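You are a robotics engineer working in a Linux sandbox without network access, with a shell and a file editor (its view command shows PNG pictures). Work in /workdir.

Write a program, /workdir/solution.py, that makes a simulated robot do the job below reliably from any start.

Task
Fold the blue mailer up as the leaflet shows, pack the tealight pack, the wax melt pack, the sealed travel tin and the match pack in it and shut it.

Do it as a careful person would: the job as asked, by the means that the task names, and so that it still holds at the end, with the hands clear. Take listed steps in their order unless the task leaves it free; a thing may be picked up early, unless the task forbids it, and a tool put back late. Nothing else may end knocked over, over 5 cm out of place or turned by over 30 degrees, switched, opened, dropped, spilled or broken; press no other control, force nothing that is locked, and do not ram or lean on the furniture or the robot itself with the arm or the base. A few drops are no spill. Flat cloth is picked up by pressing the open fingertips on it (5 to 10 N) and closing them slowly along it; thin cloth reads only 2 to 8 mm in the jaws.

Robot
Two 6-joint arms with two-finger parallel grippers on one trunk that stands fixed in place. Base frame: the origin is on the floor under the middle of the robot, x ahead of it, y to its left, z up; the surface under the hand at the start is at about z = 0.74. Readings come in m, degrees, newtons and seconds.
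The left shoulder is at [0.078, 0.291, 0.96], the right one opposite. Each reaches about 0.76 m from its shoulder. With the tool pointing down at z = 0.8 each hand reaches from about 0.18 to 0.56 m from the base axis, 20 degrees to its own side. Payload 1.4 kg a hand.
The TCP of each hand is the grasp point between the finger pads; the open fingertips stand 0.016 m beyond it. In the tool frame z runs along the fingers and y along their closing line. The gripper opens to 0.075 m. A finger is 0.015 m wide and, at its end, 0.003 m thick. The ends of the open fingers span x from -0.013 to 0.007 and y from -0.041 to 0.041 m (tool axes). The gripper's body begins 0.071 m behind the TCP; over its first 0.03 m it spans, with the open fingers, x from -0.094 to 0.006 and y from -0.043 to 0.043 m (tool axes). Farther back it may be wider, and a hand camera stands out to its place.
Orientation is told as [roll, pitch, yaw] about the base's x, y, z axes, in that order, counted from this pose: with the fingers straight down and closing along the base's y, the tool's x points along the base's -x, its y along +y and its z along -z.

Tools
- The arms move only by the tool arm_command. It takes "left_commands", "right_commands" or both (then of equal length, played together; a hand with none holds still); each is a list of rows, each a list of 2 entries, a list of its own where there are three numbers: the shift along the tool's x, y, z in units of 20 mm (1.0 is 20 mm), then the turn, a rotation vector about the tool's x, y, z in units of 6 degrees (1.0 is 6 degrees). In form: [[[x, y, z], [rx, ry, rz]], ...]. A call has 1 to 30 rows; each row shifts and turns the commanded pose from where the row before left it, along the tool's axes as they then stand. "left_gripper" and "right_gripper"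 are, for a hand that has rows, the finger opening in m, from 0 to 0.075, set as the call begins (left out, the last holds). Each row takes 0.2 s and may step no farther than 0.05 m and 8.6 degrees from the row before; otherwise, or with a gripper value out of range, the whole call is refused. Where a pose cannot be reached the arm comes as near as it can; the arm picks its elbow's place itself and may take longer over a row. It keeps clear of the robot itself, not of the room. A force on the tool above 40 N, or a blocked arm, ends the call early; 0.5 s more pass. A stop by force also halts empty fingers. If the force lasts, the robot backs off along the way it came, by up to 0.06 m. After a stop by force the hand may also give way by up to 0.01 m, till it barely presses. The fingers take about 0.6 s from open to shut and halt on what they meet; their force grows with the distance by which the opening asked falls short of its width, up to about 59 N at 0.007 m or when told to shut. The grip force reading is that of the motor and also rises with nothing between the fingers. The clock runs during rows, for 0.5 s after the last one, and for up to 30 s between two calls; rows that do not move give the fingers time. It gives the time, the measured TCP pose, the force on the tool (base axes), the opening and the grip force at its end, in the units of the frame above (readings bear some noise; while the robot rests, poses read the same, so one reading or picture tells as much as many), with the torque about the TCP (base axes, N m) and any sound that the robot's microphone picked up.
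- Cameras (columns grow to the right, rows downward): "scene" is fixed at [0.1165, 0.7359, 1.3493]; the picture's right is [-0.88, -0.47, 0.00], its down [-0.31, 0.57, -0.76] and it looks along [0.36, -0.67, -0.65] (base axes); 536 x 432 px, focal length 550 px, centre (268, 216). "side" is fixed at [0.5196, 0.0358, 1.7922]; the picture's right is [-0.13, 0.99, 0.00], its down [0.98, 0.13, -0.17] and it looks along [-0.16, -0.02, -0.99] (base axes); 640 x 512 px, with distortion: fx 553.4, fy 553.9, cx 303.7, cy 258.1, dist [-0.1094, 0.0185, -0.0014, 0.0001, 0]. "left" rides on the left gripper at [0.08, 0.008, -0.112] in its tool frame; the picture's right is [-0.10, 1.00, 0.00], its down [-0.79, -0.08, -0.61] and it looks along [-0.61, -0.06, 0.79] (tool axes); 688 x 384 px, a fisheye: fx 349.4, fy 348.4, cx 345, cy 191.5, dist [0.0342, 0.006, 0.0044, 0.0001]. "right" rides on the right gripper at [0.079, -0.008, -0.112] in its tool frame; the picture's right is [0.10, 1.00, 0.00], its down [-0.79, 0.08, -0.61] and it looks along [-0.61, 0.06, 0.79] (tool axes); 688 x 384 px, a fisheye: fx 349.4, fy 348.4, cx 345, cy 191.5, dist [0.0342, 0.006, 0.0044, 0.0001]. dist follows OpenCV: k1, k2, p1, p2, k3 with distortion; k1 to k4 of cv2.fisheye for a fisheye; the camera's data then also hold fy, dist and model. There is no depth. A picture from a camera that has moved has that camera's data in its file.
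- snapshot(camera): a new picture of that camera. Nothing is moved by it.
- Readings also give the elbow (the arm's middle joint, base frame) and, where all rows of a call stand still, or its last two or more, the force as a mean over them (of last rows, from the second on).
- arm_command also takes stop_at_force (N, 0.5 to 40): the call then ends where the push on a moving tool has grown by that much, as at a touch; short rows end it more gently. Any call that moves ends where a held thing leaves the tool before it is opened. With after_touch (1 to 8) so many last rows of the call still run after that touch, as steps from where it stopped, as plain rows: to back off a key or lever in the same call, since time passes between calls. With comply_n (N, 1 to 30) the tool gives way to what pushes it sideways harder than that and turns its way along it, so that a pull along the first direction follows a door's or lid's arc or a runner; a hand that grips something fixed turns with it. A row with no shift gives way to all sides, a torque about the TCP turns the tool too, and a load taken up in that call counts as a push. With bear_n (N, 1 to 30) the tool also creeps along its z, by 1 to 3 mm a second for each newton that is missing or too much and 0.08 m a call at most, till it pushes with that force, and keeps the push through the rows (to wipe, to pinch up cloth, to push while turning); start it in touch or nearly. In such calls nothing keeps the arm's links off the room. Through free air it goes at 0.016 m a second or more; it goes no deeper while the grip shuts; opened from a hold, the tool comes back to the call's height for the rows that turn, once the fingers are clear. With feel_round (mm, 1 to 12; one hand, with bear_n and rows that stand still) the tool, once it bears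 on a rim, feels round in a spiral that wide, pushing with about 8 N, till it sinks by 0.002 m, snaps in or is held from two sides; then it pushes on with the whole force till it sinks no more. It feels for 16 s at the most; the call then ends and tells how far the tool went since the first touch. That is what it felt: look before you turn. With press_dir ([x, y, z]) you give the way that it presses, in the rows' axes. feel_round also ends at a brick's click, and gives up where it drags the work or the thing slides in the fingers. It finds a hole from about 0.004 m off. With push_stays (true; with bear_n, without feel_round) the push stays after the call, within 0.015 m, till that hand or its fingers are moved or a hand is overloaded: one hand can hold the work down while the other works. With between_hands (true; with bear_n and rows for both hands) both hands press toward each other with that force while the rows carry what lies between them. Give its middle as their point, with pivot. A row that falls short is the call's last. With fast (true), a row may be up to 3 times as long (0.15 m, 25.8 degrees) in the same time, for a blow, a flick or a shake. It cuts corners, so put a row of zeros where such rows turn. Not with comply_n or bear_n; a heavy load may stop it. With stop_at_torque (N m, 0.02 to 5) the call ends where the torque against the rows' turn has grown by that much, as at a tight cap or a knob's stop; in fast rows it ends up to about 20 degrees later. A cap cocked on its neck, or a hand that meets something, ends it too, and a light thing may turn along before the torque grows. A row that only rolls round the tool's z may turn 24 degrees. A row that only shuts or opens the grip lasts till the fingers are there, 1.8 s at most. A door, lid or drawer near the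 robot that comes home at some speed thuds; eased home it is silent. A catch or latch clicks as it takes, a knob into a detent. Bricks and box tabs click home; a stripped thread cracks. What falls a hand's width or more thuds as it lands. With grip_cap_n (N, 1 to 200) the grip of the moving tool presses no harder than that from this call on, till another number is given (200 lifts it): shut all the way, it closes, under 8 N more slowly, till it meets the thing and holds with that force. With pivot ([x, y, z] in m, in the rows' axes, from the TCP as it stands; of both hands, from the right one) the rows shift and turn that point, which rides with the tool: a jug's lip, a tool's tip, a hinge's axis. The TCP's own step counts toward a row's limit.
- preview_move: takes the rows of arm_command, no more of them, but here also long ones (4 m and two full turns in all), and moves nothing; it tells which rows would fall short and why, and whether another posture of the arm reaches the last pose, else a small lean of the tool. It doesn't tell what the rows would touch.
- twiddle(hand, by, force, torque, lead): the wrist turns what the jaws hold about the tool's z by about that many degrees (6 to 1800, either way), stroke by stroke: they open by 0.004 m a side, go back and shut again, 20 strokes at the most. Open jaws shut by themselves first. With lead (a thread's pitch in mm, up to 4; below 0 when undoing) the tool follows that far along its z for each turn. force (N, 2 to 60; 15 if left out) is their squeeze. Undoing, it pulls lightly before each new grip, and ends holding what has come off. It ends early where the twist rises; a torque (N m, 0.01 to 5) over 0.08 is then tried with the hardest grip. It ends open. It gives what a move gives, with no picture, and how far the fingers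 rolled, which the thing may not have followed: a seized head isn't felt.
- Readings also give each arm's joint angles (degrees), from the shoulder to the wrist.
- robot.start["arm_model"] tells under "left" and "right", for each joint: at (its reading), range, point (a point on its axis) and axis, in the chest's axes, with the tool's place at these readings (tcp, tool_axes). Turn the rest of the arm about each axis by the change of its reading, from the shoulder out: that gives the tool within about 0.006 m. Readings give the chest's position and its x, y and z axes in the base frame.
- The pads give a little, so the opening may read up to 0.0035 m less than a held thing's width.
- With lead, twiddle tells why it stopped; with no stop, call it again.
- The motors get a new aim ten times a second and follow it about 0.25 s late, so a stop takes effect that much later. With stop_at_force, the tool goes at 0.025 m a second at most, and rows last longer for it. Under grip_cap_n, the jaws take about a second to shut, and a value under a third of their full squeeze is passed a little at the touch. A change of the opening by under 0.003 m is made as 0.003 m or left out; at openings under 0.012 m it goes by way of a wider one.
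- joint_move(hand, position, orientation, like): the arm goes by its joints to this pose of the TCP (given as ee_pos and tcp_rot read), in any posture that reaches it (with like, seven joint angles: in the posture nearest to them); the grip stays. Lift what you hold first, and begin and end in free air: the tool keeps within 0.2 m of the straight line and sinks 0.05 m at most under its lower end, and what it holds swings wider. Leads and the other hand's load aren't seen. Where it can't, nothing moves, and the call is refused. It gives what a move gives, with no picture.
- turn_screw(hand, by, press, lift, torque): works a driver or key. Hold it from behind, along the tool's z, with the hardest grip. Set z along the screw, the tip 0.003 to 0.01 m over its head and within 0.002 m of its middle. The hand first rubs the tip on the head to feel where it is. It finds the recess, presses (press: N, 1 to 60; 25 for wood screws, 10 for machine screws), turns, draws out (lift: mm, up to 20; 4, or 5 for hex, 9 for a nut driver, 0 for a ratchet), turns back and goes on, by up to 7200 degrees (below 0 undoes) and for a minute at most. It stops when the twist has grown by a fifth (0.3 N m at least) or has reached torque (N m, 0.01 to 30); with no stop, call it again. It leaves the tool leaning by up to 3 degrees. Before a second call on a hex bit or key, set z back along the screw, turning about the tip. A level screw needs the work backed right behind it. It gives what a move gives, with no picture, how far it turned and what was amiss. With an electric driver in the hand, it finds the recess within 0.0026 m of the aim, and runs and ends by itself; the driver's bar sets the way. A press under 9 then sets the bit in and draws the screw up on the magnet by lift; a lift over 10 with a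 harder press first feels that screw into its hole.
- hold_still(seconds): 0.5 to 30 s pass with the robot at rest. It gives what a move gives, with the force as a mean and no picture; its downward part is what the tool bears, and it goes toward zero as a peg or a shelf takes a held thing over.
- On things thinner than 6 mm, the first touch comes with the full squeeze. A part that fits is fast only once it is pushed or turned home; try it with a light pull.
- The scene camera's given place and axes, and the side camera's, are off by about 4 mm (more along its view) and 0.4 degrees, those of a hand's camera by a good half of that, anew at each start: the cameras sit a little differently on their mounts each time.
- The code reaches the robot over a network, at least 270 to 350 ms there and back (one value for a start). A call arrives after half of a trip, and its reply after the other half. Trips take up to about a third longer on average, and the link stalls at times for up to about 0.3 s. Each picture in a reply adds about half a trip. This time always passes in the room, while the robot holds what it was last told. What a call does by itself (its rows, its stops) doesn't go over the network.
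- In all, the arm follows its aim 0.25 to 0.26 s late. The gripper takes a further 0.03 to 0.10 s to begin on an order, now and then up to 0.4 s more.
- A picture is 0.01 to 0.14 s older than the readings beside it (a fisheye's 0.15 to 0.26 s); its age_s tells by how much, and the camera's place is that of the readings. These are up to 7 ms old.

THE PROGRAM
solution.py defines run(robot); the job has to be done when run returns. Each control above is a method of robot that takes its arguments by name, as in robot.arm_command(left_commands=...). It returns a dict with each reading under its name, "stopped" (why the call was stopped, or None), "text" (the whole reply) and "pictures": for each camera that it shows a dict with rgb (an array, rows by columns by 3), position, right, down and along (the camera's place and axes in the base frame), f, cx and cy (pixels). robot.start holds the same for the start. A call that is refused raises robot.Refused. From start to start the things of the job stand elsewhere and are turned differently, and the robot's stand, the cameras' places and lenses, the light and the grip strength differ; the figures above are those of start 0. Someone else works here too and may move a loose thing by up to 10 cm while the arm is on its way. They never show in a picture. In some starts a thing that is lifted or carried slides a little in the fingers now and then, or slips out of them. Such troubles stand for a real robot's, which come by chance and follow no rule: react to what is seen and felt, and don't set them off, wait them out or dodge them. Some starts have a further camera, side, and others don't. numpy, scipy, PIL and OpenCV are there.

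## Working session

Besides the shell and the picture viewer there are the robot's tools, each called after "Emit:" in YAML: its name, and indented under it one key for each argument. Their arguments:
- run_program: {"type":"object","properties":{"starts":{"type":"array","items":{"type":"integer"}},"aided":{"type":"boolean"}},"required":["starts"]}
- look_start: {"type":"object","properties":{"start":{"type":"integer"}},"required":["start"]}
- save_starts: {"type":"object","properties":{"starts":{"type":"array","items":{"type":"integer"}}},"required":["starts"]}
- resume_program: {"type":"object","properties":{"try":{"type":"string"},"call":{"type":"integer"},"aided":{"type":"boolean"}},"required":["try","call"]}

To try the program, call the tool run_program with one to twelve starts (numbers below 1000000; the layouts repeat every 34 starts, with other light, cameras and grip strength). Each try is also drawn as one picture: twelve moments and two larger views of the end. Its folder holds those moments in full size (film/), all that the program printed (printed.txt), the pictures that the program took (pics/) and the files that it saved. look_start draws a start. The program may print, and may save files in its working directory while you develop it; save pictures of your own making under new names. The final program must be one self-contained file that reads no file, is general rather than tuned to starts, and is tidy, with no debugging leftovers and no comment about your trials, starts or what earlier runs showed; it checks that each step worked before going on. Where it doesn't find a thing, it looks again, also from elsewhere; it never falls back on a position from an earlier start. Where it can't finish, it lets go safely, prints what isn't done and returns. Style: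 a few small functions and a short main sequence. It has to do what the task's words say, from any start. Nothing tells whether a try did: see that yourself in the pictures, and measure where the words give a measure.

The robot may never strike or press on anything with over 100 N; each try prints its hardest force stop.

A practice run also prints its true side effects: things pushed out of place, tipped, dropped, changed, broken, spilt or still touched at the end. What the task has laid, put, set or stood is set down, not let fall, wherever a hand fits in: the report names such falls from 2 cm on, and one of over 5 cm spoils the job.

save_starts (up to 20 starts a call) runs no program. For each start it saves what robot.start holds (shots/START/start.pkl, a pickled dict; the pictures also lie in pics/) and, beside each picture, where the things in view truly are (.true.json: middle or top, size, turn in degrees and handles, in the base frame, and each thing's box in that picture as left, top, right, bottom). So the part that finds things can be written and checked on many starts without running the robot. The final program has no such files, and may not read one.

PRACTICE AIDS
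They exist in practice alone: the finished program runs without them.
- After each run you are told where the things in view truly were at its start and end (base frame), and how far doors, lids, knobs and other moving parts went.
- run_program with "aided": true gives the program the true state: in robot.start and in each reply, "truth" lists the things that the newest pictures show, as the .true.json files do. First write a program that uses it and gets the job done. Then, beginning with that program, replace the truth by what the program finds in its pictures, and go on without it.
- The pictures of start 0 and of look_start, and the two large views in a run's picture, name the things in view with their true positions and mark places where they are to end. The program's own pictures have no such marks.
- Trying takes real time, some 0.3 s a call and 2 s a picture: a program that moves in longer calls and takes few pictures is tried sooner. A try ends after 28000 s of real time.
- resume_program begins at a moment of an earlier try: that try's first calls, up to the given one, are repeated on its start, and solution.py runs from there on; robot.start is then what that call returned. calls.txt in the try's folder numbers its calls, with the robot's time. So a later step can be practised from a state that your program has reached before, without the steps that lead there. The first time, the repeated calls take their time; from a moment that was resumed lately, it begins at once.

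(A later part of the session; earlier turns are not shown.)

```bash
cd /workdir; cat src/dev.py src/e6.py src/e7.py src/e8.py src/e9.py tools/mk.sh tools/plan.py tools/model.py tools/logs.py; python3 tools/tab.py
```

```text
import pickle
LOG = []; VERBOSE = False
np.set_printoptions(precision=4, suppress=True, linewidth=200)
SHORT = {'front wall': 'front', 'back wall': 'back', 'lid': 'lid', 'tuck flap': 'tuck'}
for _s, _n in (('L', 'left'), ('R', 'right')):
    for _k, _v in {'front ear': 'fear', 'back ear': 'bear', 'outer wall': 'outer', 'wall top': 'top', 'inner wall': 'inner', 'lid wing': 'wing'}.items():
        SHORT[_n + ' ' + _k] = _v + _s
def true_angles(truth):
    return {SHORT[t['name'][12:]]: t['now'] for t in truth or [] if t['name'][12:] in SHORT and 'now' in t}
def angles(truth):
    o = ['M%s y%s t%s' % (np.round(np.array(t['centre']) * 1000).astype(int), t['yaw'], t['tilt']) for t in truth if t['name'] == 'blue mailer']
    return ' '.join(o + ['%s=%.0f' % (k, v) for k, v in true_angles(truth).items() if abs(v) >= 1.5])
def shot(rig, cam, tag='', quiet=False):
    v = rig.view(cam)
    LOG.append(dict(tag=tag, cam=cam, pic=v[1](rig.belief.x), truth=rig.truth, true={h: H.true() for h, H in rig.hands.items()},
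                    w={h: H.reading('grip_width') for h, H in rig.hands.items()}, x=rig.belief.x.copy(), cov=rig.belief.cov.copy(), clock=rig.last['clock']))
    pickle.dump(LOG[-1], open('log_%03d.pkl' % len(LOG), 'wb'))
    if rig.truth and not quiet:
        print('  #%d' % len(LOG), tag, angles(rig.truth))
    return v
def say(rig, tag, hs='LR', pad=0):
    o = '%6.1f %-22s' % (rig.last['clock'], tag); Mi = np.linalg.inv(rig.belief.place())
    for h in hs:
        H = rig.hands[h]; w = H.reading('grip_width')
        o += ' | %s %s F%s w%.1f' % (h, np.round(apply(Mi @ H.true(), TIP + [0, pad / 1000, 0]) * 1000, 1), np.round(Mi[:3, :3] @ H.push(), 1), w * 1000)
    print(o)
TIP = np.array([0.001, 0.0, 0.0153])
def truthM(truth):
    m = [t for t in truth if t['name'] == 'blue mailer'][0]
    return np.array([m['centre'][0], m['centre'][1], np.radians(m['yaw'])])
def at(M, p, R, s=0, w=0.075, F=None):
    P = apply(M, np.array(p) / 1000.)
    T = pose(P - R @ (TIP + [0, s * w / 2, 0]), R)
    return T if F is None else (T, M[:3, :3] @ np.array(F, float), P)
def save_state(rig):
    print('STATE', rig.last['clock'])
    pickle.dump(dict(x=rig.belief.x, cov=rig.belief.cov, H={h: (H.cmd, H.mount, H.shift, H.kin.__dict__) for h, H in rig.hands.items()}), open('state_%07.1f.pkl' % rig.last['clock'], 'wb'))
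PARK = {'L': pose([0.28, 0.33, 0.93], rpy(0, 0, 0)), 'R': pose([0.28, -0.33, 0.93], rpy(0, 0, 0))}
def calibrate(rig):
    B = rig.belief
    B.reset('place', truthM(rig.robot.start['truth']), [0.002, 0.002, 0.01])
    rig.move(L=PARK['L'], R=PARK['R'], step=0.04, wait=1)
    print('fixed', B.update([shot(rig, c, quiet=True) for c in ('scene', 'side') if c in rig.robot.start['pictures']], (12, 6, 3, 2)))
    c = B.place()[:3, 3]
    for h, s in (('L', 1), ('R', -1)):
        H = rig.hands[h]; vs = []; ms = []
        for dx, dy, z, lean, pitch, spin in ((0, 0.06, 0.87, 0, 0, 0), (0.06, 0.0, 0.84, 30, -15, -20), (-0.03, 0.12, 0.83, 40, 0, 20), (0.03, 0.02, 0.85, 10, -25, 60), (-0.04, 0.0, 0.86, 0, 5, 90), (0.05, 0.12, 0.82, 15, -10, 40)):
            T = pose([c[0] + dx, c[1] + s * dy, z], turn([1, 0, 0], -s * lean) @ turn([0, 1, 0], pitch) @ rpy(0, 0, -s * spin))
            if H.kin.ik(T)[1] < 5: print('skip'); continue
            rig.move(**{h: T}, step=0.03, deg=8, wait=1)
            v = shot(rig, H.name, 'cal', quiet=True)
            m = H.tip_shift(v[1](B.x))
            if m is not None:
                ms.append(m)
                if len(ms) == 1: H.shift = m; v = (v[0], H.view(rig.pic))
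            before = H.true()
            n = B.update([v], (36, 24, 12, 6, 3, 2) if len(vs) < 2 else (16, 8, 4, 2)); vs.append(v)
            if VERBOSE: print(h, n, None if m is None else (m * 1000).round(1), ((H.true() - before)[:3, 3] * 1000).round(1))
        rig.move(**{h: PARK[h]}, step=0.04, deg=8)
def load_state(robot, path):
    S = pickle.load(open(path, 'rb'))
    rig = Rig.__new__(Rig); rig.robot, rig.last, rig.belief = robot, robot.start, Belief()
    rig.belief.x, rig.belief.cov = S['x'], S['cov']; rig.hands = {}
    for h, (cmd, mount, shift, kin) in S['H'].items():
        H = rig.hands[h] = Hand.__new__(Hand); H.rig, H.name, H.cmd, H.mount, H.shift = rig, NAME[h], cmd, mount, shift
        H.kin = Kin.__new__(Kin); H.kin.__dict__.update(kin)
    return rig
def begin(robot, path=None):
    if path and robot.start['clock'] > 1: return load_state(robot, path)
    rig = Rig(robot); calibrate(rig); save_state(rig); return rig

def peek(job, tag, cams=('scene',)):
    """dev: take the fold angles and place from the truth"""
    for c in cams: shot(job.rig, c, tag, quiet=c != cams[0])
    A = {}
    for l in LOG[-len(cams):]: A.update(true_angles(l['truth']))
    for k, v in A.items(): job.belief.reset(k, v, 0.05)
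    return A
def run(robot):
    rig = begin(robot,'/workdir/runs/013_start11/state_00070.7.pkl')
    M = rig.belief.place()
    RL = rpy(-40,0,0)
    def fb(p,lean,F=None): return at(M,p,rpy(lean,0,0),-1,0.03,F)
    def arc(a,F,r=57.5,lean=25):
        c,s=np.cos(np.radians(a)),np.sin(np.radians(a))
        return fb([X,-59-r*c,r*s+0.5],lean,[0,F[0]*c+F[1]*s,-F[0]*s+F[1]*c])
    X=-30
    for a,N,T in ((25,10,8),(30,10,8),(35,10,8),(40,8,8),(50,6,8),(60,4,8)):
        rig.move(R=arc(a,(N,T),lean=8), step=0.003); say(rig,'%d'%a,'R',s=-1)
        shot(rig,'right','%d'%a)
    rig.move(R=arc(60,(0,6),43,25), step=0.003,deg=3); say(rig,'under','R',s=-1)
    prev=60
    for top in [60,90,120,150]:
        rig.move(R=[arc(a,(0,7),43,30) for a in range(prev,top+1,10)], step=0.005, wait=1); say(rig,'%d'%top,'R',s=-1)
        shot(rig,'right','%d'%top)
        rig.move(R=[arc(a,(0,0),43,30) for a in range(top,max(10,top-90),-10)], step=0.008, wait=1); say(rig,'back','R',s=-1)
        shot(rig,'right','%d back'%top)
        prev=max(10,top-90)+10
    robot.hold_still(seconds=10)
    shot(rig,'right','10 s')
    robot.hold_still(seconds=30)
    shot(rig,'right','40 s')
def run(robot):
    rig = begin(robot,'/workdir/runs/015_start13/state_00045.2.pkl'); job = Job(rig)
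    job.hold('L', (-8, 28), aim(-10, 20, 0)); say(rig,'hold','L')
    arc = Arc(job, 'R', 'front', (40, -116.5, 2.3), aim(90, 14, -16), pad=15)
    rig.move(R=arc.spot(0, shift=(0, -12, 40)), grip={'R': 0.03}, step=0.03, deg=8)
    job.work('R', [arc.spot(0, shift=(0, -9, 0)), arc.spot(0, -4, shift=(0, -8, 0)), arc.spot(0, -4, 1), arc.spot(0, -3, 13)], step=0.008); say(rig,'in','R',15); say(rig,'','L')
    job.work('R', [arc.spot(5, 3, 13), arc.spot(15, 5.5, 13)], step=0.005); say(rig,'15','R',15); print(arc.felt(15))
    job.sweep(arc, 15, 38, 6.5, 13, stride=12)
    job.work('R', [arc.spot(28, 3, 12), arc.spot(17, 0, 6), arc.spot(17, 0, 0), arc.spot(17, shift=(0,-15,10)), arc.spot(17, shift=(30,-15,60))], step=0.008)
    peek(job,'cracked',('scene','right','side')); save_state(rig)
    if job.belief.angles()['front']<5: return
    job.let_go(40)
    rig.move(R=job.spot('R',(210,60,120),aim(45,30,-10)), grip={'R':0}, step=0.03, deg=8)
    job.hold('L',(40,-106),aim(60,15,0),press=4,above=50)
    arc = Arc(job,'R','back',(105,180,-18),aim(0,60,-30),panel='wingR')
    rig.move(R=[arc.spot(15,shift=(70,-20,40)),arc.spot(15,shift=(50,-15,5))], step=0.02, deg=8)
    peek(job,'tilted',('scene','right'))
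    rig.move(R=[arc.spot(15)], step=0.012); say(rig,'under','R')
    job.let_go(50); job.hold('L',(0,0),aim(95,15,-40), above=50)
    a0=15
    peek(job,'held',('scene','right'))
    for end in (70,95,115):
        r = job.sweep(arc,a0,end,3); shot(rig,'scene','pushed')
        job.work('R',[arc.spot(a) for a in (end-15,end-30,end-45)],step=0.012)
        a0 = peek(job,'rest',('scene','right','left','side'))['back']
    save_state(rig)
def run(robot):
    rig = begin(robot,'/workdir/runs/020_start4/state_00042.9.pkl'); job = Job(rig)
    # finger on card
    job.hold('L', (70, 0), aim(0, 10, 0), press=30)
    for ax,w,d in ((aim(45),0,(0,1,0)),(aim(45),0.05,(1,0,0)),(aim(90,0,-15),0.03,(0,1,0))):
        pad = 15 if w==0.03 else 0
        p=np.array([110,-30,3.]); d=np.array(d)
        rig.move(R=[job.spot('R',p+40*Z,ax,pad),job.spot('R',p,ax,pad),job.spot('R',p,ax,pad,-5*Z)],grip={'R':w},step=0.02)
        for k in (30,45,60):
            rig.move(R=job.spot('R',p+k*d,ax,pad,-5*Z),step=0.005); say(rig,'slide','R',pad)
        rig.move(R=job.spot('R',p+k*d/2+40*Z,ax,pad),step=0.02)
    shot(rig,'scene')
    job.let_go()
    rig.move(L=job.spot('L',(200,0,100),aim(45)),step=0.03)
    p=np.array([20,0,3.]); ax=aim(45)
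    rig.move(R=[job.spot('R',p+40*Z,ax),job.spot('R',p,ax),job.spot('R',p,ax,0,-10*Z)],grip={'R':0},step=0.02)
    for k in (20,35,50,65):
        rig.move(R=job.spot('R',p+k*X,ax,0,-10*Z),step=0.005); say(rig,'drag','R')
    shot(rig,'scene')
    rig.move(R=[job.spot('R',p+50*X,ax),job.spot('R',p+50*X+50*Z,ax)],step=0.02)
    v=shot(rig,'scene'); rig.belief.reset('place',truthM(rig.truth),[.001,.001,.005])
    M=rig.belief.place()
    def both(a,z,F): return {h:spot(M@pose([0,0,0],turn(Z,a)),h,np.array([100,0,z]),aim(45),0,-F*Z) for h in 'LR'}
    rig.move(**both(0,40,0),step=0.03); rig.move(**both(0,3,0)); rig.move(**both(0,3,6))
    for a in (15,30,45):
        rig.move(**both(a,3,6),step=0.006); say(rig,'turn'); shot(rig,'scene')
import re
def rows(T0, Ts):
    D = [np.linalg.inv(A) @ B for A, B in zip([T0] + Ts, Ts)]
    return [[(d[:3, 3] / 0.02).tolist(), (np.degrees(rotvec(d[:3, :3])) / 6).tolist()] for d in D]
def run(robot):
    rig = begin(robot,'/workdir/runs/015_start13/state_00045.2.pkl'); job = Job(rig)
    rng = np.random.default_rng(0); M = pose([0,0,0.74],turn(Z,-90)); out=[]
    K={h:rig.hands[h].kin for h in 'LR'}
    while len(out)<120:
        h='RL'[len(out)%2]
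        ax=aim(rng.uniform(0,130),rng.uniform(-10,50),rng.uniform(-50,5)); x=rng.uniform(-60,220); z=rng.choice([0,30,100,200])
        Ts=[spot(M,h,np.array([x,y,z]),ax)[0] for y in np.arange(400,100,-10)]
        if K[h].ik(Ts[0])[1]<5: continue
        r=robot.preview_move(**{NAME[h]+'_commands':rows(rig.hands[h].cmd,Ts)})
        out.append(('body',h,Ts,r['text']))
        if len(out)<4: print(r['text'], [k for k in r])
    while len(out)<320:
        M = pose([0.38,0,0.74],turn(Z,-90)); ax={h:aim(rng.uniform(-10,130),rng.uniform(-15,45),rng.uniform(-45,15)) for h in 'LR'}
        p={h:np.array([rng.uniform(-30,30),rng.uniform(-90,90),rng.uniform(-60,80)]) for h in 'LR'}
        Ts={h:[spot(M,h,p[h]+[d,0,0],ax[h])[0] for d in np.arange(135,-15,-5)] for h in 'LR'}
        if min(K[h].ik(Ts[h][i])[1] for h in 'LR' for i in (0,-1))<5: continue
        r=robot.preview_move(**{NAME[h]+'_commands':rows(rig.hands[h].cmd,Ts[h]) for h in 'LR'})
        out.append(('arm','LR',Ts,r['text']))
        if len(out)<124: print(r['text'])
    pickle.dump(out,open('probe.pkl','wb'))
#!/bin/bash
# usage: mk.sh file...  -> concatenates src/base blank see rig + given files into solution.py
cd /workdir; : > solution.py; for f in base blank see rig "$@"; do grep -v '^from [a-z0-9_]* import \*' src/$f.py >> solution.py; echo >> solution.py; done; python3 -m py_compile solution.py
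import sys; sys.path.insert(0,'/workdir/tools')
from model import *
from fold import *
def canon(x=0.40,y=0.0,yaw=-90): return pose([x,y,.74],turn(Z,yaw))
SHOW=[]
def chk(tag,ang,L=None,R=None,M=None,show=False,views=((0,35),(90,5),(0,89))):
    """L,R: (point,axes,pad,width_mm)"""
    M=canon() if M is None else M
    f=lambda h,a:None if a is None else spot(M,h,a[0],a[1],a[2] if len(a)>2 else 0)[0]
    w=lambda a:a[3]/1000 if a is not None and len(a)>3 else 0
    print(tag,end=''); check(M,ang,f('L',L),f('R',R),w(L),w(R),SHOW if show else None,views)
def out(cols=3,sc=0.8): mont(SHOW,cols,'/workdir/view/a.png',sc)
def score_hand(h,a,states,M,touch=('base',),cap=0.04):
    """a=(point,axes,pad,w); states: list of (ang, other spec or None); returns ik margin, clearance to mailer (non-touch), to other hand, table"""
    T=spot(M,h,a[0],a[1],a[2] if len(a)>2 else 0)[0]
    P,q,m=arm_parts(h,T,a[3]/1000 if len(a)>3 else 0)
    if m<0: return m,0,0,0
    cm=ch=cap*1000
    for G,O in states:
        c=[d for d,x,y in clearance(P,G,cap) if not(x[0]=='f' and x!='fore' and y in touch)]
        cm=min([cm]+c)
        if O: ch=min([ch]+[d for d,_,_ in clearance(P,O,cap)])
    return round(m),cm,ch,lowest(P)[0]
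def states(M,h,lst):
    o=OTHER[h]; out=[]
    for ang,a in lst:
        O=None if a is None else arm_parts(o,spot(M,o,a[0],a[1],a[2] if len(a)>2 else 0)[0],a[3]/1000 if len(a)>3 else 0)[0]
        out.append((mailer_parts(M,ang),O))
    return out
def search(h,points,spins,outs,backs,lst,M=None,touch=('base',),n=8,pad=0,w=0):
    import itertools
    M=canon() if M is None else M; S=states(M,h,lst); res=[]
    for p,s,o,b in itertools.product(points,spins,outs,backs):
        r=score_hand(h,(np.array(p,float),aim(s,o,b),pad,w),S,M,touch)
        res.append((min(r[0]*1.5,r[1]*1.3,r[2],r[3]*1.3)-0.05*np.hypot(o,b),p,s,o,b,r))
    for r in sorted(res,key=lambda r:-r[0])[:n]: print('  ',r[1:])
def commanded(h,sp):
    T,F,P=sp; K=KIN[h]; q,m=K.ik(T); tau=K.jac(q)[1].T@np.r_[F,np.cross(P-T[:3,3],F)]; s=tau/SPRING
    return K.fk(q+(1+FLEX)*s/max(1,np.degrees(abs(s).max())/13))[0], np.degrees(abs(s).max())
def bodygap(P):
    v=np.vstack([v for n,v in P if n not in('upper','fore')]); a,b=v[:,0]-.16,v[:,2]-.875
    return round(1000*np.where((a>0)|(b>0),np.hypot(np.maximum(a,0),np.maximum(b,0)),np.maximum(a,b)).min())
def forced(M,L,R):
    """L,R=(point,axes,pad,w,F)"""
    A={};o=''
    for h,a in (('L',L),('R',R)):
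        sp=spot(M,h,np.array(a[0],float),a[1],a[2],np.array(a[4],float)); C,j=commanded(h,sp)
        A[h],q,m=arm_parts(h,C,a[3]/1000); o+=f' {h}: spring{j:.0f} m{m:.0f} body{bodygap(A[h])}/{bodygap(arm_parts(h,sp[0],a[3]/1000)[0])}'
    return o+' cmdLR '+str(clearance(A['L'],A['R'],0.06)[:2]).replace("'",'')
import sys; sys.path.insert(0,'/workdir/tools'); sys.path.insert(0,'/workdir/src')
from kins import *
from blank import *
from scipy.spatial import ConvexHull, cKDTree
def boxv(x,y,z): return np.array([[a,b,c] for a in x for b in y for c in z],float)
def cyl(a,b,r,n=10):
    a,b=np.array(a,float),np.array(b,float); d=unit(b-a); u=unit(np.cross(d,[.3,.5,.8])); v=np.cross(d,u)
    return np.array([p+r*(np.cos(t)*u+np.sin(t)*v) for p in (a,b) for t in np.arange(n)*2*np.pi/n])
SECT=[(16,-6,2.5),(-10,-31,7.5),(-30,-50,15),(-50,-70,26),(-58,-78,29),(-72,-80,29)]
def hand_parts(w,h='L'):
    w=w*1000; P=[]
    for s in (-1,1):
        for (z0,x0,t0),(z1,x1,t1) in zip(SECT,SECT[1:]):
            P.append(('f%+d'%s,np.vstack([boxv((x0,7),(s*w/2,s*(w/2+t0)),(z0,)),boxv((x1,7),(s*w/2,s*(w/2+t1)),(z1,))])))
    P.append(('rail',boxv((-94,7),(-45,45),(-100,-71))))
    P.append(('motor',cyl((-44,0,-100),(-44,0,-170),30)))
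    y=8 if h=='L' else -8
    P.append(('rod',cyl((-15,0,-128),(85,y,-121),5,6)))
    P.append(('cam',boxv((-12,12),(-12,12),(-12,12))@turn([0,1,0],37).T+[87,y,-121]))
    return [(n,v/1000) for n,v in P]
def arm_parts(h,T,w,q0=None):
    K=KIN[h]; q,m=K.ik(T,q0); F,pts,ax=K.fk(q)
    P=[(n,apply(T,v)) for n,v in hand_parts(w,h)]
    wc=apply(T,[-0.044,0,-0.166])
    P.append(('j6',cyl(wc-0.03*unit(pts[4]-wc),pts[4]+0.04*unit(pts[4]-wc),0.033)))
    P.append(('j5',cyl(pts[3]-0.038*ax[3],pts[3]+0.038*ax[3],0.035)))
    P.append(('j56',cyl(pts[3],pts[4],0.033)))
    P.append(('fore',cyl(pts[2],pts[3],0.038)))
    P.append(('upper',cyl(pts[1],pts[2],0.042)))
    return P,q,m
def mailer_parts(M,ang):
    Ps=panel_poses(ang); out=[]
    for n,(_,_,_,o) in PANELS.items():
        v=np.array([[x/1000,y/1000,z] for x,y in o for z in (0,CARD)])
        out.append((n,apply(M@Ps[n],v)))
    return out
def gjk(A,B):
    # distance between convex hulls (Gilbert's algorithm with small QP)
    from scipy.optimize import nnls
    S=[A[0]-B[0]]; v=S[0]
    for _ in range(30):
        p=A[np.argmin(A@v)]-B[np.argmax(B@v)]
        if v@v-v@p<1e-9+1e-3*(v@v): break
        S.append(p); W=np.array(S)
        l,_=nnls(np.vstack([W.T*100,np.ones(len(W))*10]),[0,0,0,10]); l/=l.sum()
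        v=l@W; S=[s for s,k in zip(S,l) if k>1e-9]
        if v@v<1e-10: return 0.0
    return float(np.linalg.norm(v))
def clearance(P,Q,limit=0.04,skip=()):
    out={}
    for n,a in P:
        lo,hi=a.min(0),a.max(0)
        for m,b in Q:
            if (n,m) in skip: continue
            if np.linalg.norm(np.maximum(0,np.maximum(lo-b.max(0),b.min(0)-hi)))>limit: continue
            d=gjk(a,b)
            if d<limit: out[n,m]=min(out.get((n,m),1),d)
    return sorted((round(d*1000),k[0],k[1]) for k,d in out.items())
def lowest(P): 
    return sorted((round((v[:,2].min()-0.74)*1000),n) for n,v in P if not n.startswith('f') )[0]
def render(groups,view,centre,scale=1400,size=(520,440)):
    az,el=np.radians(view); d=np.array([np.cos(el)*np.cos(az),np.cos(el)*np.sin(az),-np.sin(el)])
    r=np.array([np.sin(az),-np.cos(az),0]); dn=np.cross(d,r); B=np.array([r,dn,d])
    W,H=size; img=np.full((H,W,3),235,np.uint8); zb=np.full((H,W),9.,np.float32)
    for parts,col in groups:
        for n,v in parts:
            try: hull=ConvexHull(v)
            except Exception: continue
            c=(v-centre)@B.T; uv=c[:,:2]*scale+[W/2,H/2]
            for tri,eq in zip(hull.simplices,hull.equations):
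                nn=B@eq[:3]
                if nn[2]>-1e-3: continue
                t=uv[tri]; x0,y0=np.maximum(np.floor(t.min(0)).astype(int),0); x1,y1=np.minimum(np.ceil(t.max(0)).astype(int)+1,[W,H])
                if x1<=x0 or y1<=y0: continue
                m=np.zeros((y1-y0,x1-x0),np.uint8); cv2.fillConvexPoly(m,np.round((t-[x0,y0])*16).astype(np.int32),1,shift=4)
                X,Y=np.meshgrid(np.arange(x0,x1),np.arange(y0,y1))
                z=c[tri[0],2]-(nn[0]*(X-t[0,0])+nn[1]*(Y-t[0,1]))/scale/nn[2]
                z=np.clip(z,c[tri,2].min(),c[tri,2].max())
                k=(m>0)&(z<zb[y0:y1,x0:x1]); zb[y0:y1,x0:x1][k]=z[k]
                img[y0:y1,x0:x1][k]=np.array(col)*(0.55+0.45*abs(nn@unit([.4,.5,.75])))
    e=(np.abs(cv2.Laplacian(np.minimum(zb,1),cv2.CV_32F))>0.004); img[e]=img[e]//2
    return img
def check(M,ang,L=None,R=None,wl=0,wr=0,show=None,views=((0,35),(90,5),(0,89)),quiet=False):
    G=[(mailer_parts(M,ang),(230,150,70))]; A={}; s=''
    for h,T,w,col in (('L',L,wl,(90,200,90)),('R',R,wr,(90,90,230))):
        if T is None: continue
        P,q,m=arm_parts(h,T,w); A[h]=P; G.append((P,col))
        s+=f" {h}: m{m:.0f} low{lowest(P)} {[c for c in clearance(P,G[0][0],0.012)][:6]}"
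    if len(A)==2: s+=f" LR {clearance(A['L'],A['R'])[:3]}"
    if not quiet: print(s.replace("'",""))
    ims=[render(G,v,M[:3,3]+[0,0,0.07]) for v in views] if show is not None else None
    if show is not None: show+=ims
    return s
TIP=np.array([0.001,0,0.016])
def at(M,p,R,s=0,w=0):
    return pose(apply(M,np.array(p)/1000.)-R@(TIP+[0,s*w/2,0]),R)
from mont import mont
import sys,glob,pickle; sys.path.insert(0,'/workdir/src'); sys.path.insert(0,'/workdir/tools')
from base import *
from mont import mont
def lastrun(): return sorted(glob.glob('/workdir/runs/*'))[-1]
def logs(run=None):
    if run is None: run=lastrun()
    elif isinstance(run,int): run=glob.glob('/workdir/runs/%03d_*'%run)[0]
    return [pickle.load(open(f,'rb')) for f in sorted(glob.glob(run+'/log_*.pkl'))]
if __name__=='__main__':
    a=sys.argv
    L=logs(int(a[1]) if a[1]!='-' else None)
    idx=[int(x) for x in a[4].split(',')] if len(a)>4 else range(1,len(L)+1)
    mont([L[i-1]['pic']['rgb'][...,::-1] for i in idx],int(a[2]),'/workdir/view/a.png',float(a[3]),[f"{i} {L[i-1]['tag']}" for i in idx])
 0 M [0.363, 0.011, 0.741] [0.186, 0.118, 0.003]   -43 in [0.142, 0.091] | [0.249, 0.328] -103 [82, 42, 19] | [0.353, 0.337] 24 [75, 40, 18] | [0.365, -0.22] 72 [50, 50, 21] | [0.401, -0.306] -26 [56, 36, 17] True
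 1 M [0.404, 0.16, 0.741] [0.186, 0.118, 0.003]   165 in [0.142, 0.091] | [0.368, 0.424] -6 [82, 42, 19] | [0.461, 0.346] -92 [75, 40, 18] | [0.395, -0.284] 174 [50, 50, 21] | [0.491, -0.186] -36 [56, 36, 17] True
 2 M [0.312, -0.066, 0.741] [0.186, 0.118, 0.003]  -109 in [0.142, 0.091] | [0.271, 0.24] -80 [82, 42, 19] | [0.51, 0.255] -25 [75, 40, 18] | [0.273, -0.382] -158 [50, 50, 21] | [0.598, -0.283] -77 [56, 36, 17] True
 3 M [0.454, -0.006, 0.741] [0.186, 0.118, 0.003]   -91 in [0.142, 0.091] | [0.342, 0.173] 23 [82, 42, 19] | [0.633, 0.259] -49 [75, 40, 18] | [0.413, -0.314] -1 [50, 50, 21] | [0.582, -0.28] 88 [56, 36, 17] True
 4 M [0.426, 0.05, 0.741] [0.186, 0.118, 0.003]   -88 in [0.142, 0.091] | [0.369, 0.321] 16 [82, 42, 19] | [0.477, 0.34] -47 [75, 40, 18] | [0.514, -0.243] -172 [50, 50, 21] | [0.483, -0.314] -15 [56, 36, 17] True
 5 M [0.448, 0.083, 0.741] [0.186, 0.118, 0.003]   -98 in [0.142, 0.091] | [0.516, 0.393] -166 [82, 42, 19] | [0.364, 0.372] -122 [75, 40, 18] | [0.518, -0.334] -115 [50, 50, 21] | [0.423, -0.184] 142 [56, 36, 17] True
 6 M [0.387, 0.045, 0.741] [0.186, 0.118, 0.003]    32 in [0.142, 0.091] | [0.316, 0.408] -76 [82, 42, 19] | [0.457, 0.42] 178 [75, 40, 18] | [0.224, -0.147] 100 [50, 50, 21] | [0.429, -0.24] -46 [56, 36, 17] True
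 7 M [0.429, 0.11, 0.741] [0.186, 0.118, 0.003]  -119 in [0.142, 0.091] | [0.348, 0.393] -66 [82, 42, 19] | [0.631, 0.334] -49 [75, 40, 18] | [0.519, -0.223] 86 [50, 50, 21] | [0.7, -0.176] -47 [56, 36, 17] True
 8 M [0.379, 0.016, 0.741] [0.186, 0.118, 0.003]   151 in [0.142, 0.091] | [0.56, 0.225] 84 [82, 42, 19] | [0.478, 0.338] 137 [75, 40, 18] | [0.572, -0.278] 31 [50, 50, 21] | [0.321, -0.416] 123 [56, 36, 17] True
 9 M [0.388, -0.082, 0.741] [0.186, 0.118, 0.003]  -102 in [0.142, 0.091] | [0.548, 0.188] -55 [82, 42, 19] | [0.518, 0.333] -175 [75, 40, 18] | [0.693, -0.228] 172 [50, 50, 21] | [0.526, -0.31] 34 [56, 36, 17] True
10 M [0.482, 0.005, 0.741] [0.186, 0.118, 0.003]  -178 in [0.142, 0.091] | [0.348, 0.245] 92 [82, 42, 19] | [0.483, 0.232] -18 [75, 40, 18] | [0.334, -0.394] 42 [50, 50, 21] | [0.428, -0.357] 165 [56, 36, 17] True
11 M [0.422, -0.116, 0.741] [0.186, 0.118, 0.003]    -1 in [0.142, 0.091] | [0.351, 0.283] 172 [82, 42, 19] | [0.283, 0.164] -119 [75, 40, 18] | [0.34, -0.34] 129 [50, 50, 21] | [0.246, -0.329] 150 [56, 36, 17] True
12 M [0.402, -0.084, 0.741] [0.186, 0.118, 0.003]  -104 in [0.142, 0.091] | [0.554, 0.3] -154 [82, 42, 19] | [0.563, 0.183] 58 [75, 40, 18] | [0.53, -0.317] 14 [50, 50, 21] | [0.537, -0.404] -26 [56, 36, 17] True
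13 M [0.372, -0.021, 0.741] [0.186, 0.118, 0.003]   -80 in [0.142, 0.091] | [0.356, 0.316] 169 [82, 42, 19] | [0.514, 0.309] 70 [75, 40, 18] | [0.486, -0.399] -78 [50, 50, 21] | [0.567, -0.309] -77 [56, 36, 17] True
14 M [0.435, -0.082, 0.741] [0.186, 0.118, 0.003]     2 in [0.142, 0.091] | [0.445, 0.307] 145 [82, 42, 19] | [0.692, 0.286] -147 [75, 40, 18] | [0.583, -0.344] 106 [50, 50, 21] | [0.487, -0.296] 131 [56, 36, 17] True
15 M [0.332, 0.031, 0.741] [0.186, 0.118, 0.003]   -70 in [0.142, 0.091] | [0.26, 0.362] -40 [82, 42, 19] | [0.499, 0.404] -24 [75, 40, 18] | [0.223, -0.194] 177 [50, 50, 21] | [0.513, -0.137] 132 [56, 36, 17] True
16 M [0.335, 0.03, 0.741] [0.186, 0.118, 0.003]  -164 in [0.142, 0.091] | [0.5, 0.22] 154 [82, 42, 19] | [0.303, 0.316] 153 [75, 40, 18] | [0.207, -0.175] 63 [50, 50, 21] | [0.45, -0.28] -137 [56, 36, 17] True
17 M [0.467, 0.113, 0.741] [0.186, 0.118, 0.003]   143 in [0.142, 0.091] | [0.328, 0.418] -115 [82, 42, 19] | [0.485, 0.424] -109 [75, 40, 18] | [0.529, -0.127] 118 [50, 50, 21] | [0.51, -0.228] -20 [56, 36, 17] True
18 M [0.344, 0.045, 0.741] [0.186, 0.118, 0.003]    42 in [0.142, 0.091] | [0.3, 0.426] 59 [82, 42, 19] | [0.381, 0.293] -101 [75, 40, 18] | [0.248, -0.209] -7 [50, 50, 21] | [0.459, -0.222] -156 [56, 36, 17] True
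19 M [0.397, 0.087, 0.741] [0.186, 0.118, 0.003]  -106 in [0.142, 0.091] | [0.344, 0.455] -151 [82, 42, 19] | [0.518, 0.357] -31 [75, 40, 18] | [0.404, -0.272] -46 [50, 50, 21] | [0.581, -0.243] -83 [56, 36, 17] True
20 M [0.376, -0.058, 0.741] [0.186, 0.118, 0.003]   -92 in [0.142, 0.091] | [0.576, 0.241] 143 [82, 42, 19] | [0.363, 0.236] 89 [75, 40, 18] | [0.611, -0.248] -15 [50, 50, 21] | [0.514, -0.335] 168 [56, 36, 17] True
21 M [0.433, -0.039, 0.741] [0.186, 0.118, 0.003]    24 in [0.142, 0.091] | [0.564, 0.302] -95 [82, 42, 19] | [0.317, 0.356] 90 [75, 40, 18] | [0.384, -0.351] -119 [50, 50, 21] | [0.347, -0.261] 64 [56, 36, 17] True
22 M [0.482, -0.111, 0.741] [0.186, 0.118, 0.003]    40 in [0.142, 0.091] | [0.39, 0.343] -53 [82, 42, 19] | [0.536, 0.276] 137 [75, 40, 18] | [0.385, -0.356] -143 [50, 50, 21] | [0.662, -0.305] 161 [56, 36, 17] True
23 M [0.432, -0.011, 0.741] [0.186, 0.118, 0.003]   -21 in [0.142, 0.091] | [0.401, 0.392] -154 [82, 42, 19] | [0.31, 0.289] -103 [75, 40, 18] | [0.303, -0.325] -39 [50, 50, 21] | [0.367, -0.197] -7 [56, 36, 17] True
24 M [0.361, 0.126, 0.741] [0.186, 0.118, 0.003]   -79 in [0.142, 0.091] | [0.409, 0.443] 90 [82, 42, 19] | [0.562, 0.382] -36 [75, 40, 18] | [0.437, -0.214] -43 [50, 50, 21] | [0.516, -0.064] -24 [56, 36, 17] True
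25 M [0.457, 0.11, 0.741] [0.186, 0.118, 0.003]   -88 in [0.142, 0.091] | [0.566, 0.313] 149 [82, 42, 19] | [0.371, 0.403] 166 [75, 40, 18] | [0.634, -0.186] -155 [50, 50, 21] | [0.487, -0.231] -86 [56, 36, 17] True
26 M [0.469, -0.128, 0.741] [0.186, 0.118, 0.003]  -142 in [0.142, 0.091] | [0.427, 0.141] -77 [82, 42, 19] | [0.62, 0.143] -128 [75, 40, 18] | [0.395, -0.505] -86 [50, 50, 21] | [0.541, -0.435] -177 [56, 36, 17] True
27 M [0.465, -0.037, 0.741] [0.186, 0.118, 0.003]  -107 in [0.142, 0.091] | [0.529, 0.236] -172 [82, 42, 19] | [0.635, 0.189] -111 [75, 40, 18] | [0.582, -0.395] -132 [50, 50, 21] | [0.583, -0.275] -89 [56, 36, 17] True
28 M [0.436, 0.157, 0.741] [0.186, 0.118, 0.003]   -96 in [0.142, 0.091] | [0.309, 0.392] 171 [82, 42, 19] | [0.387, 0.495] 122 [75, 40, 18] | [0.377, -0.121] -56 [50, 50, 21] | [0.341, -0.215] 155 [56, 36, 17] True
29 M [0.316, 0.024, 0.741] [0.186, 0.118, 0.003]  -106 in [0.142, 0.091] | [0.594, 0.351] -153 [82, 42, 19] | [0.469, 0.274] -169 [75, 40, 18] | [0.406, -0.231] -178 [50, 50, 21] | [0.39, -0.353] 70 [56, 36, 17] True
30 M [0.452, 0.168, 0.741] [0.186, 0.118, 0.003]    84 in [0.142, 0.091] | [0.293, 0.424] -20 [82, 42, 19] | [0.402, 0.448] 103 [75, 40, 18] | [0.352, -0.204] 91 [50, 50, 21] | [0.505, -0.139] -87 [56, 36, 17] True
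31 M [0.341, -0.089, 0.741] [0.186, 0.118, 0.003]   -69 in [0.142, 0.091] | [0.437, 0.295] 21 [82, 42, 19] | [0.296, 0.184] -72 [75, 40, 18] | [0.397, -0.4] 99 [50, 50, 21] | [0.577, -0.253] -173 [56, 36, 17] True
32 M [0.421, 0.066, 0.741] [0.186, 0.118, 0.003]   -76 in [0.142, 0.091] | [0.406, 0.35] 8 [82, 42, 19] | [0.667, 0.337] -18 [75, 40, 18] | [0.644, -0.295] -88 [50, 50, 21] | [0.588, -0.166] -105 [56, 36, 17] True
33 M [0.382, -0.031, 0.741] [0.186, 0.118, 0.003]   -95 in [0.142, 0.091] | [0.513, 0.181] 111 [82, 42, 19] | [0.499, 0.31] -130 [75, 40, 18] | [0.462, -0.268] 171 [50, 50, 21] | [0.518, -0.418] -172 [56, 36, 17] True
['blue mailer', 'blue mailer back wall', 'blue mailer front wall', 'blue mailer inside', 'blue mailer left back ear', 'blue mailer left front ear', 'blue mailer left inner wall', 'blue mailer left lid wing', 'blue mailer left outer wall', 'blue mailer left wall top', 'blue mailer lid', 'blue mailer right back ear', 'blue mailer right front ear', 'blue mailer right inner wall', 'blue mailer right lid wing', 'blue mailer right outer wall', 'blue mailer right wall top', 'blue mailer tuck flap', 'blue votive cup', 'green votive cup', 'match pack', 'red votive cup', 'sealed travel tin', 'tealight pack', 'wax melt pack', 'white votive cup']
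```

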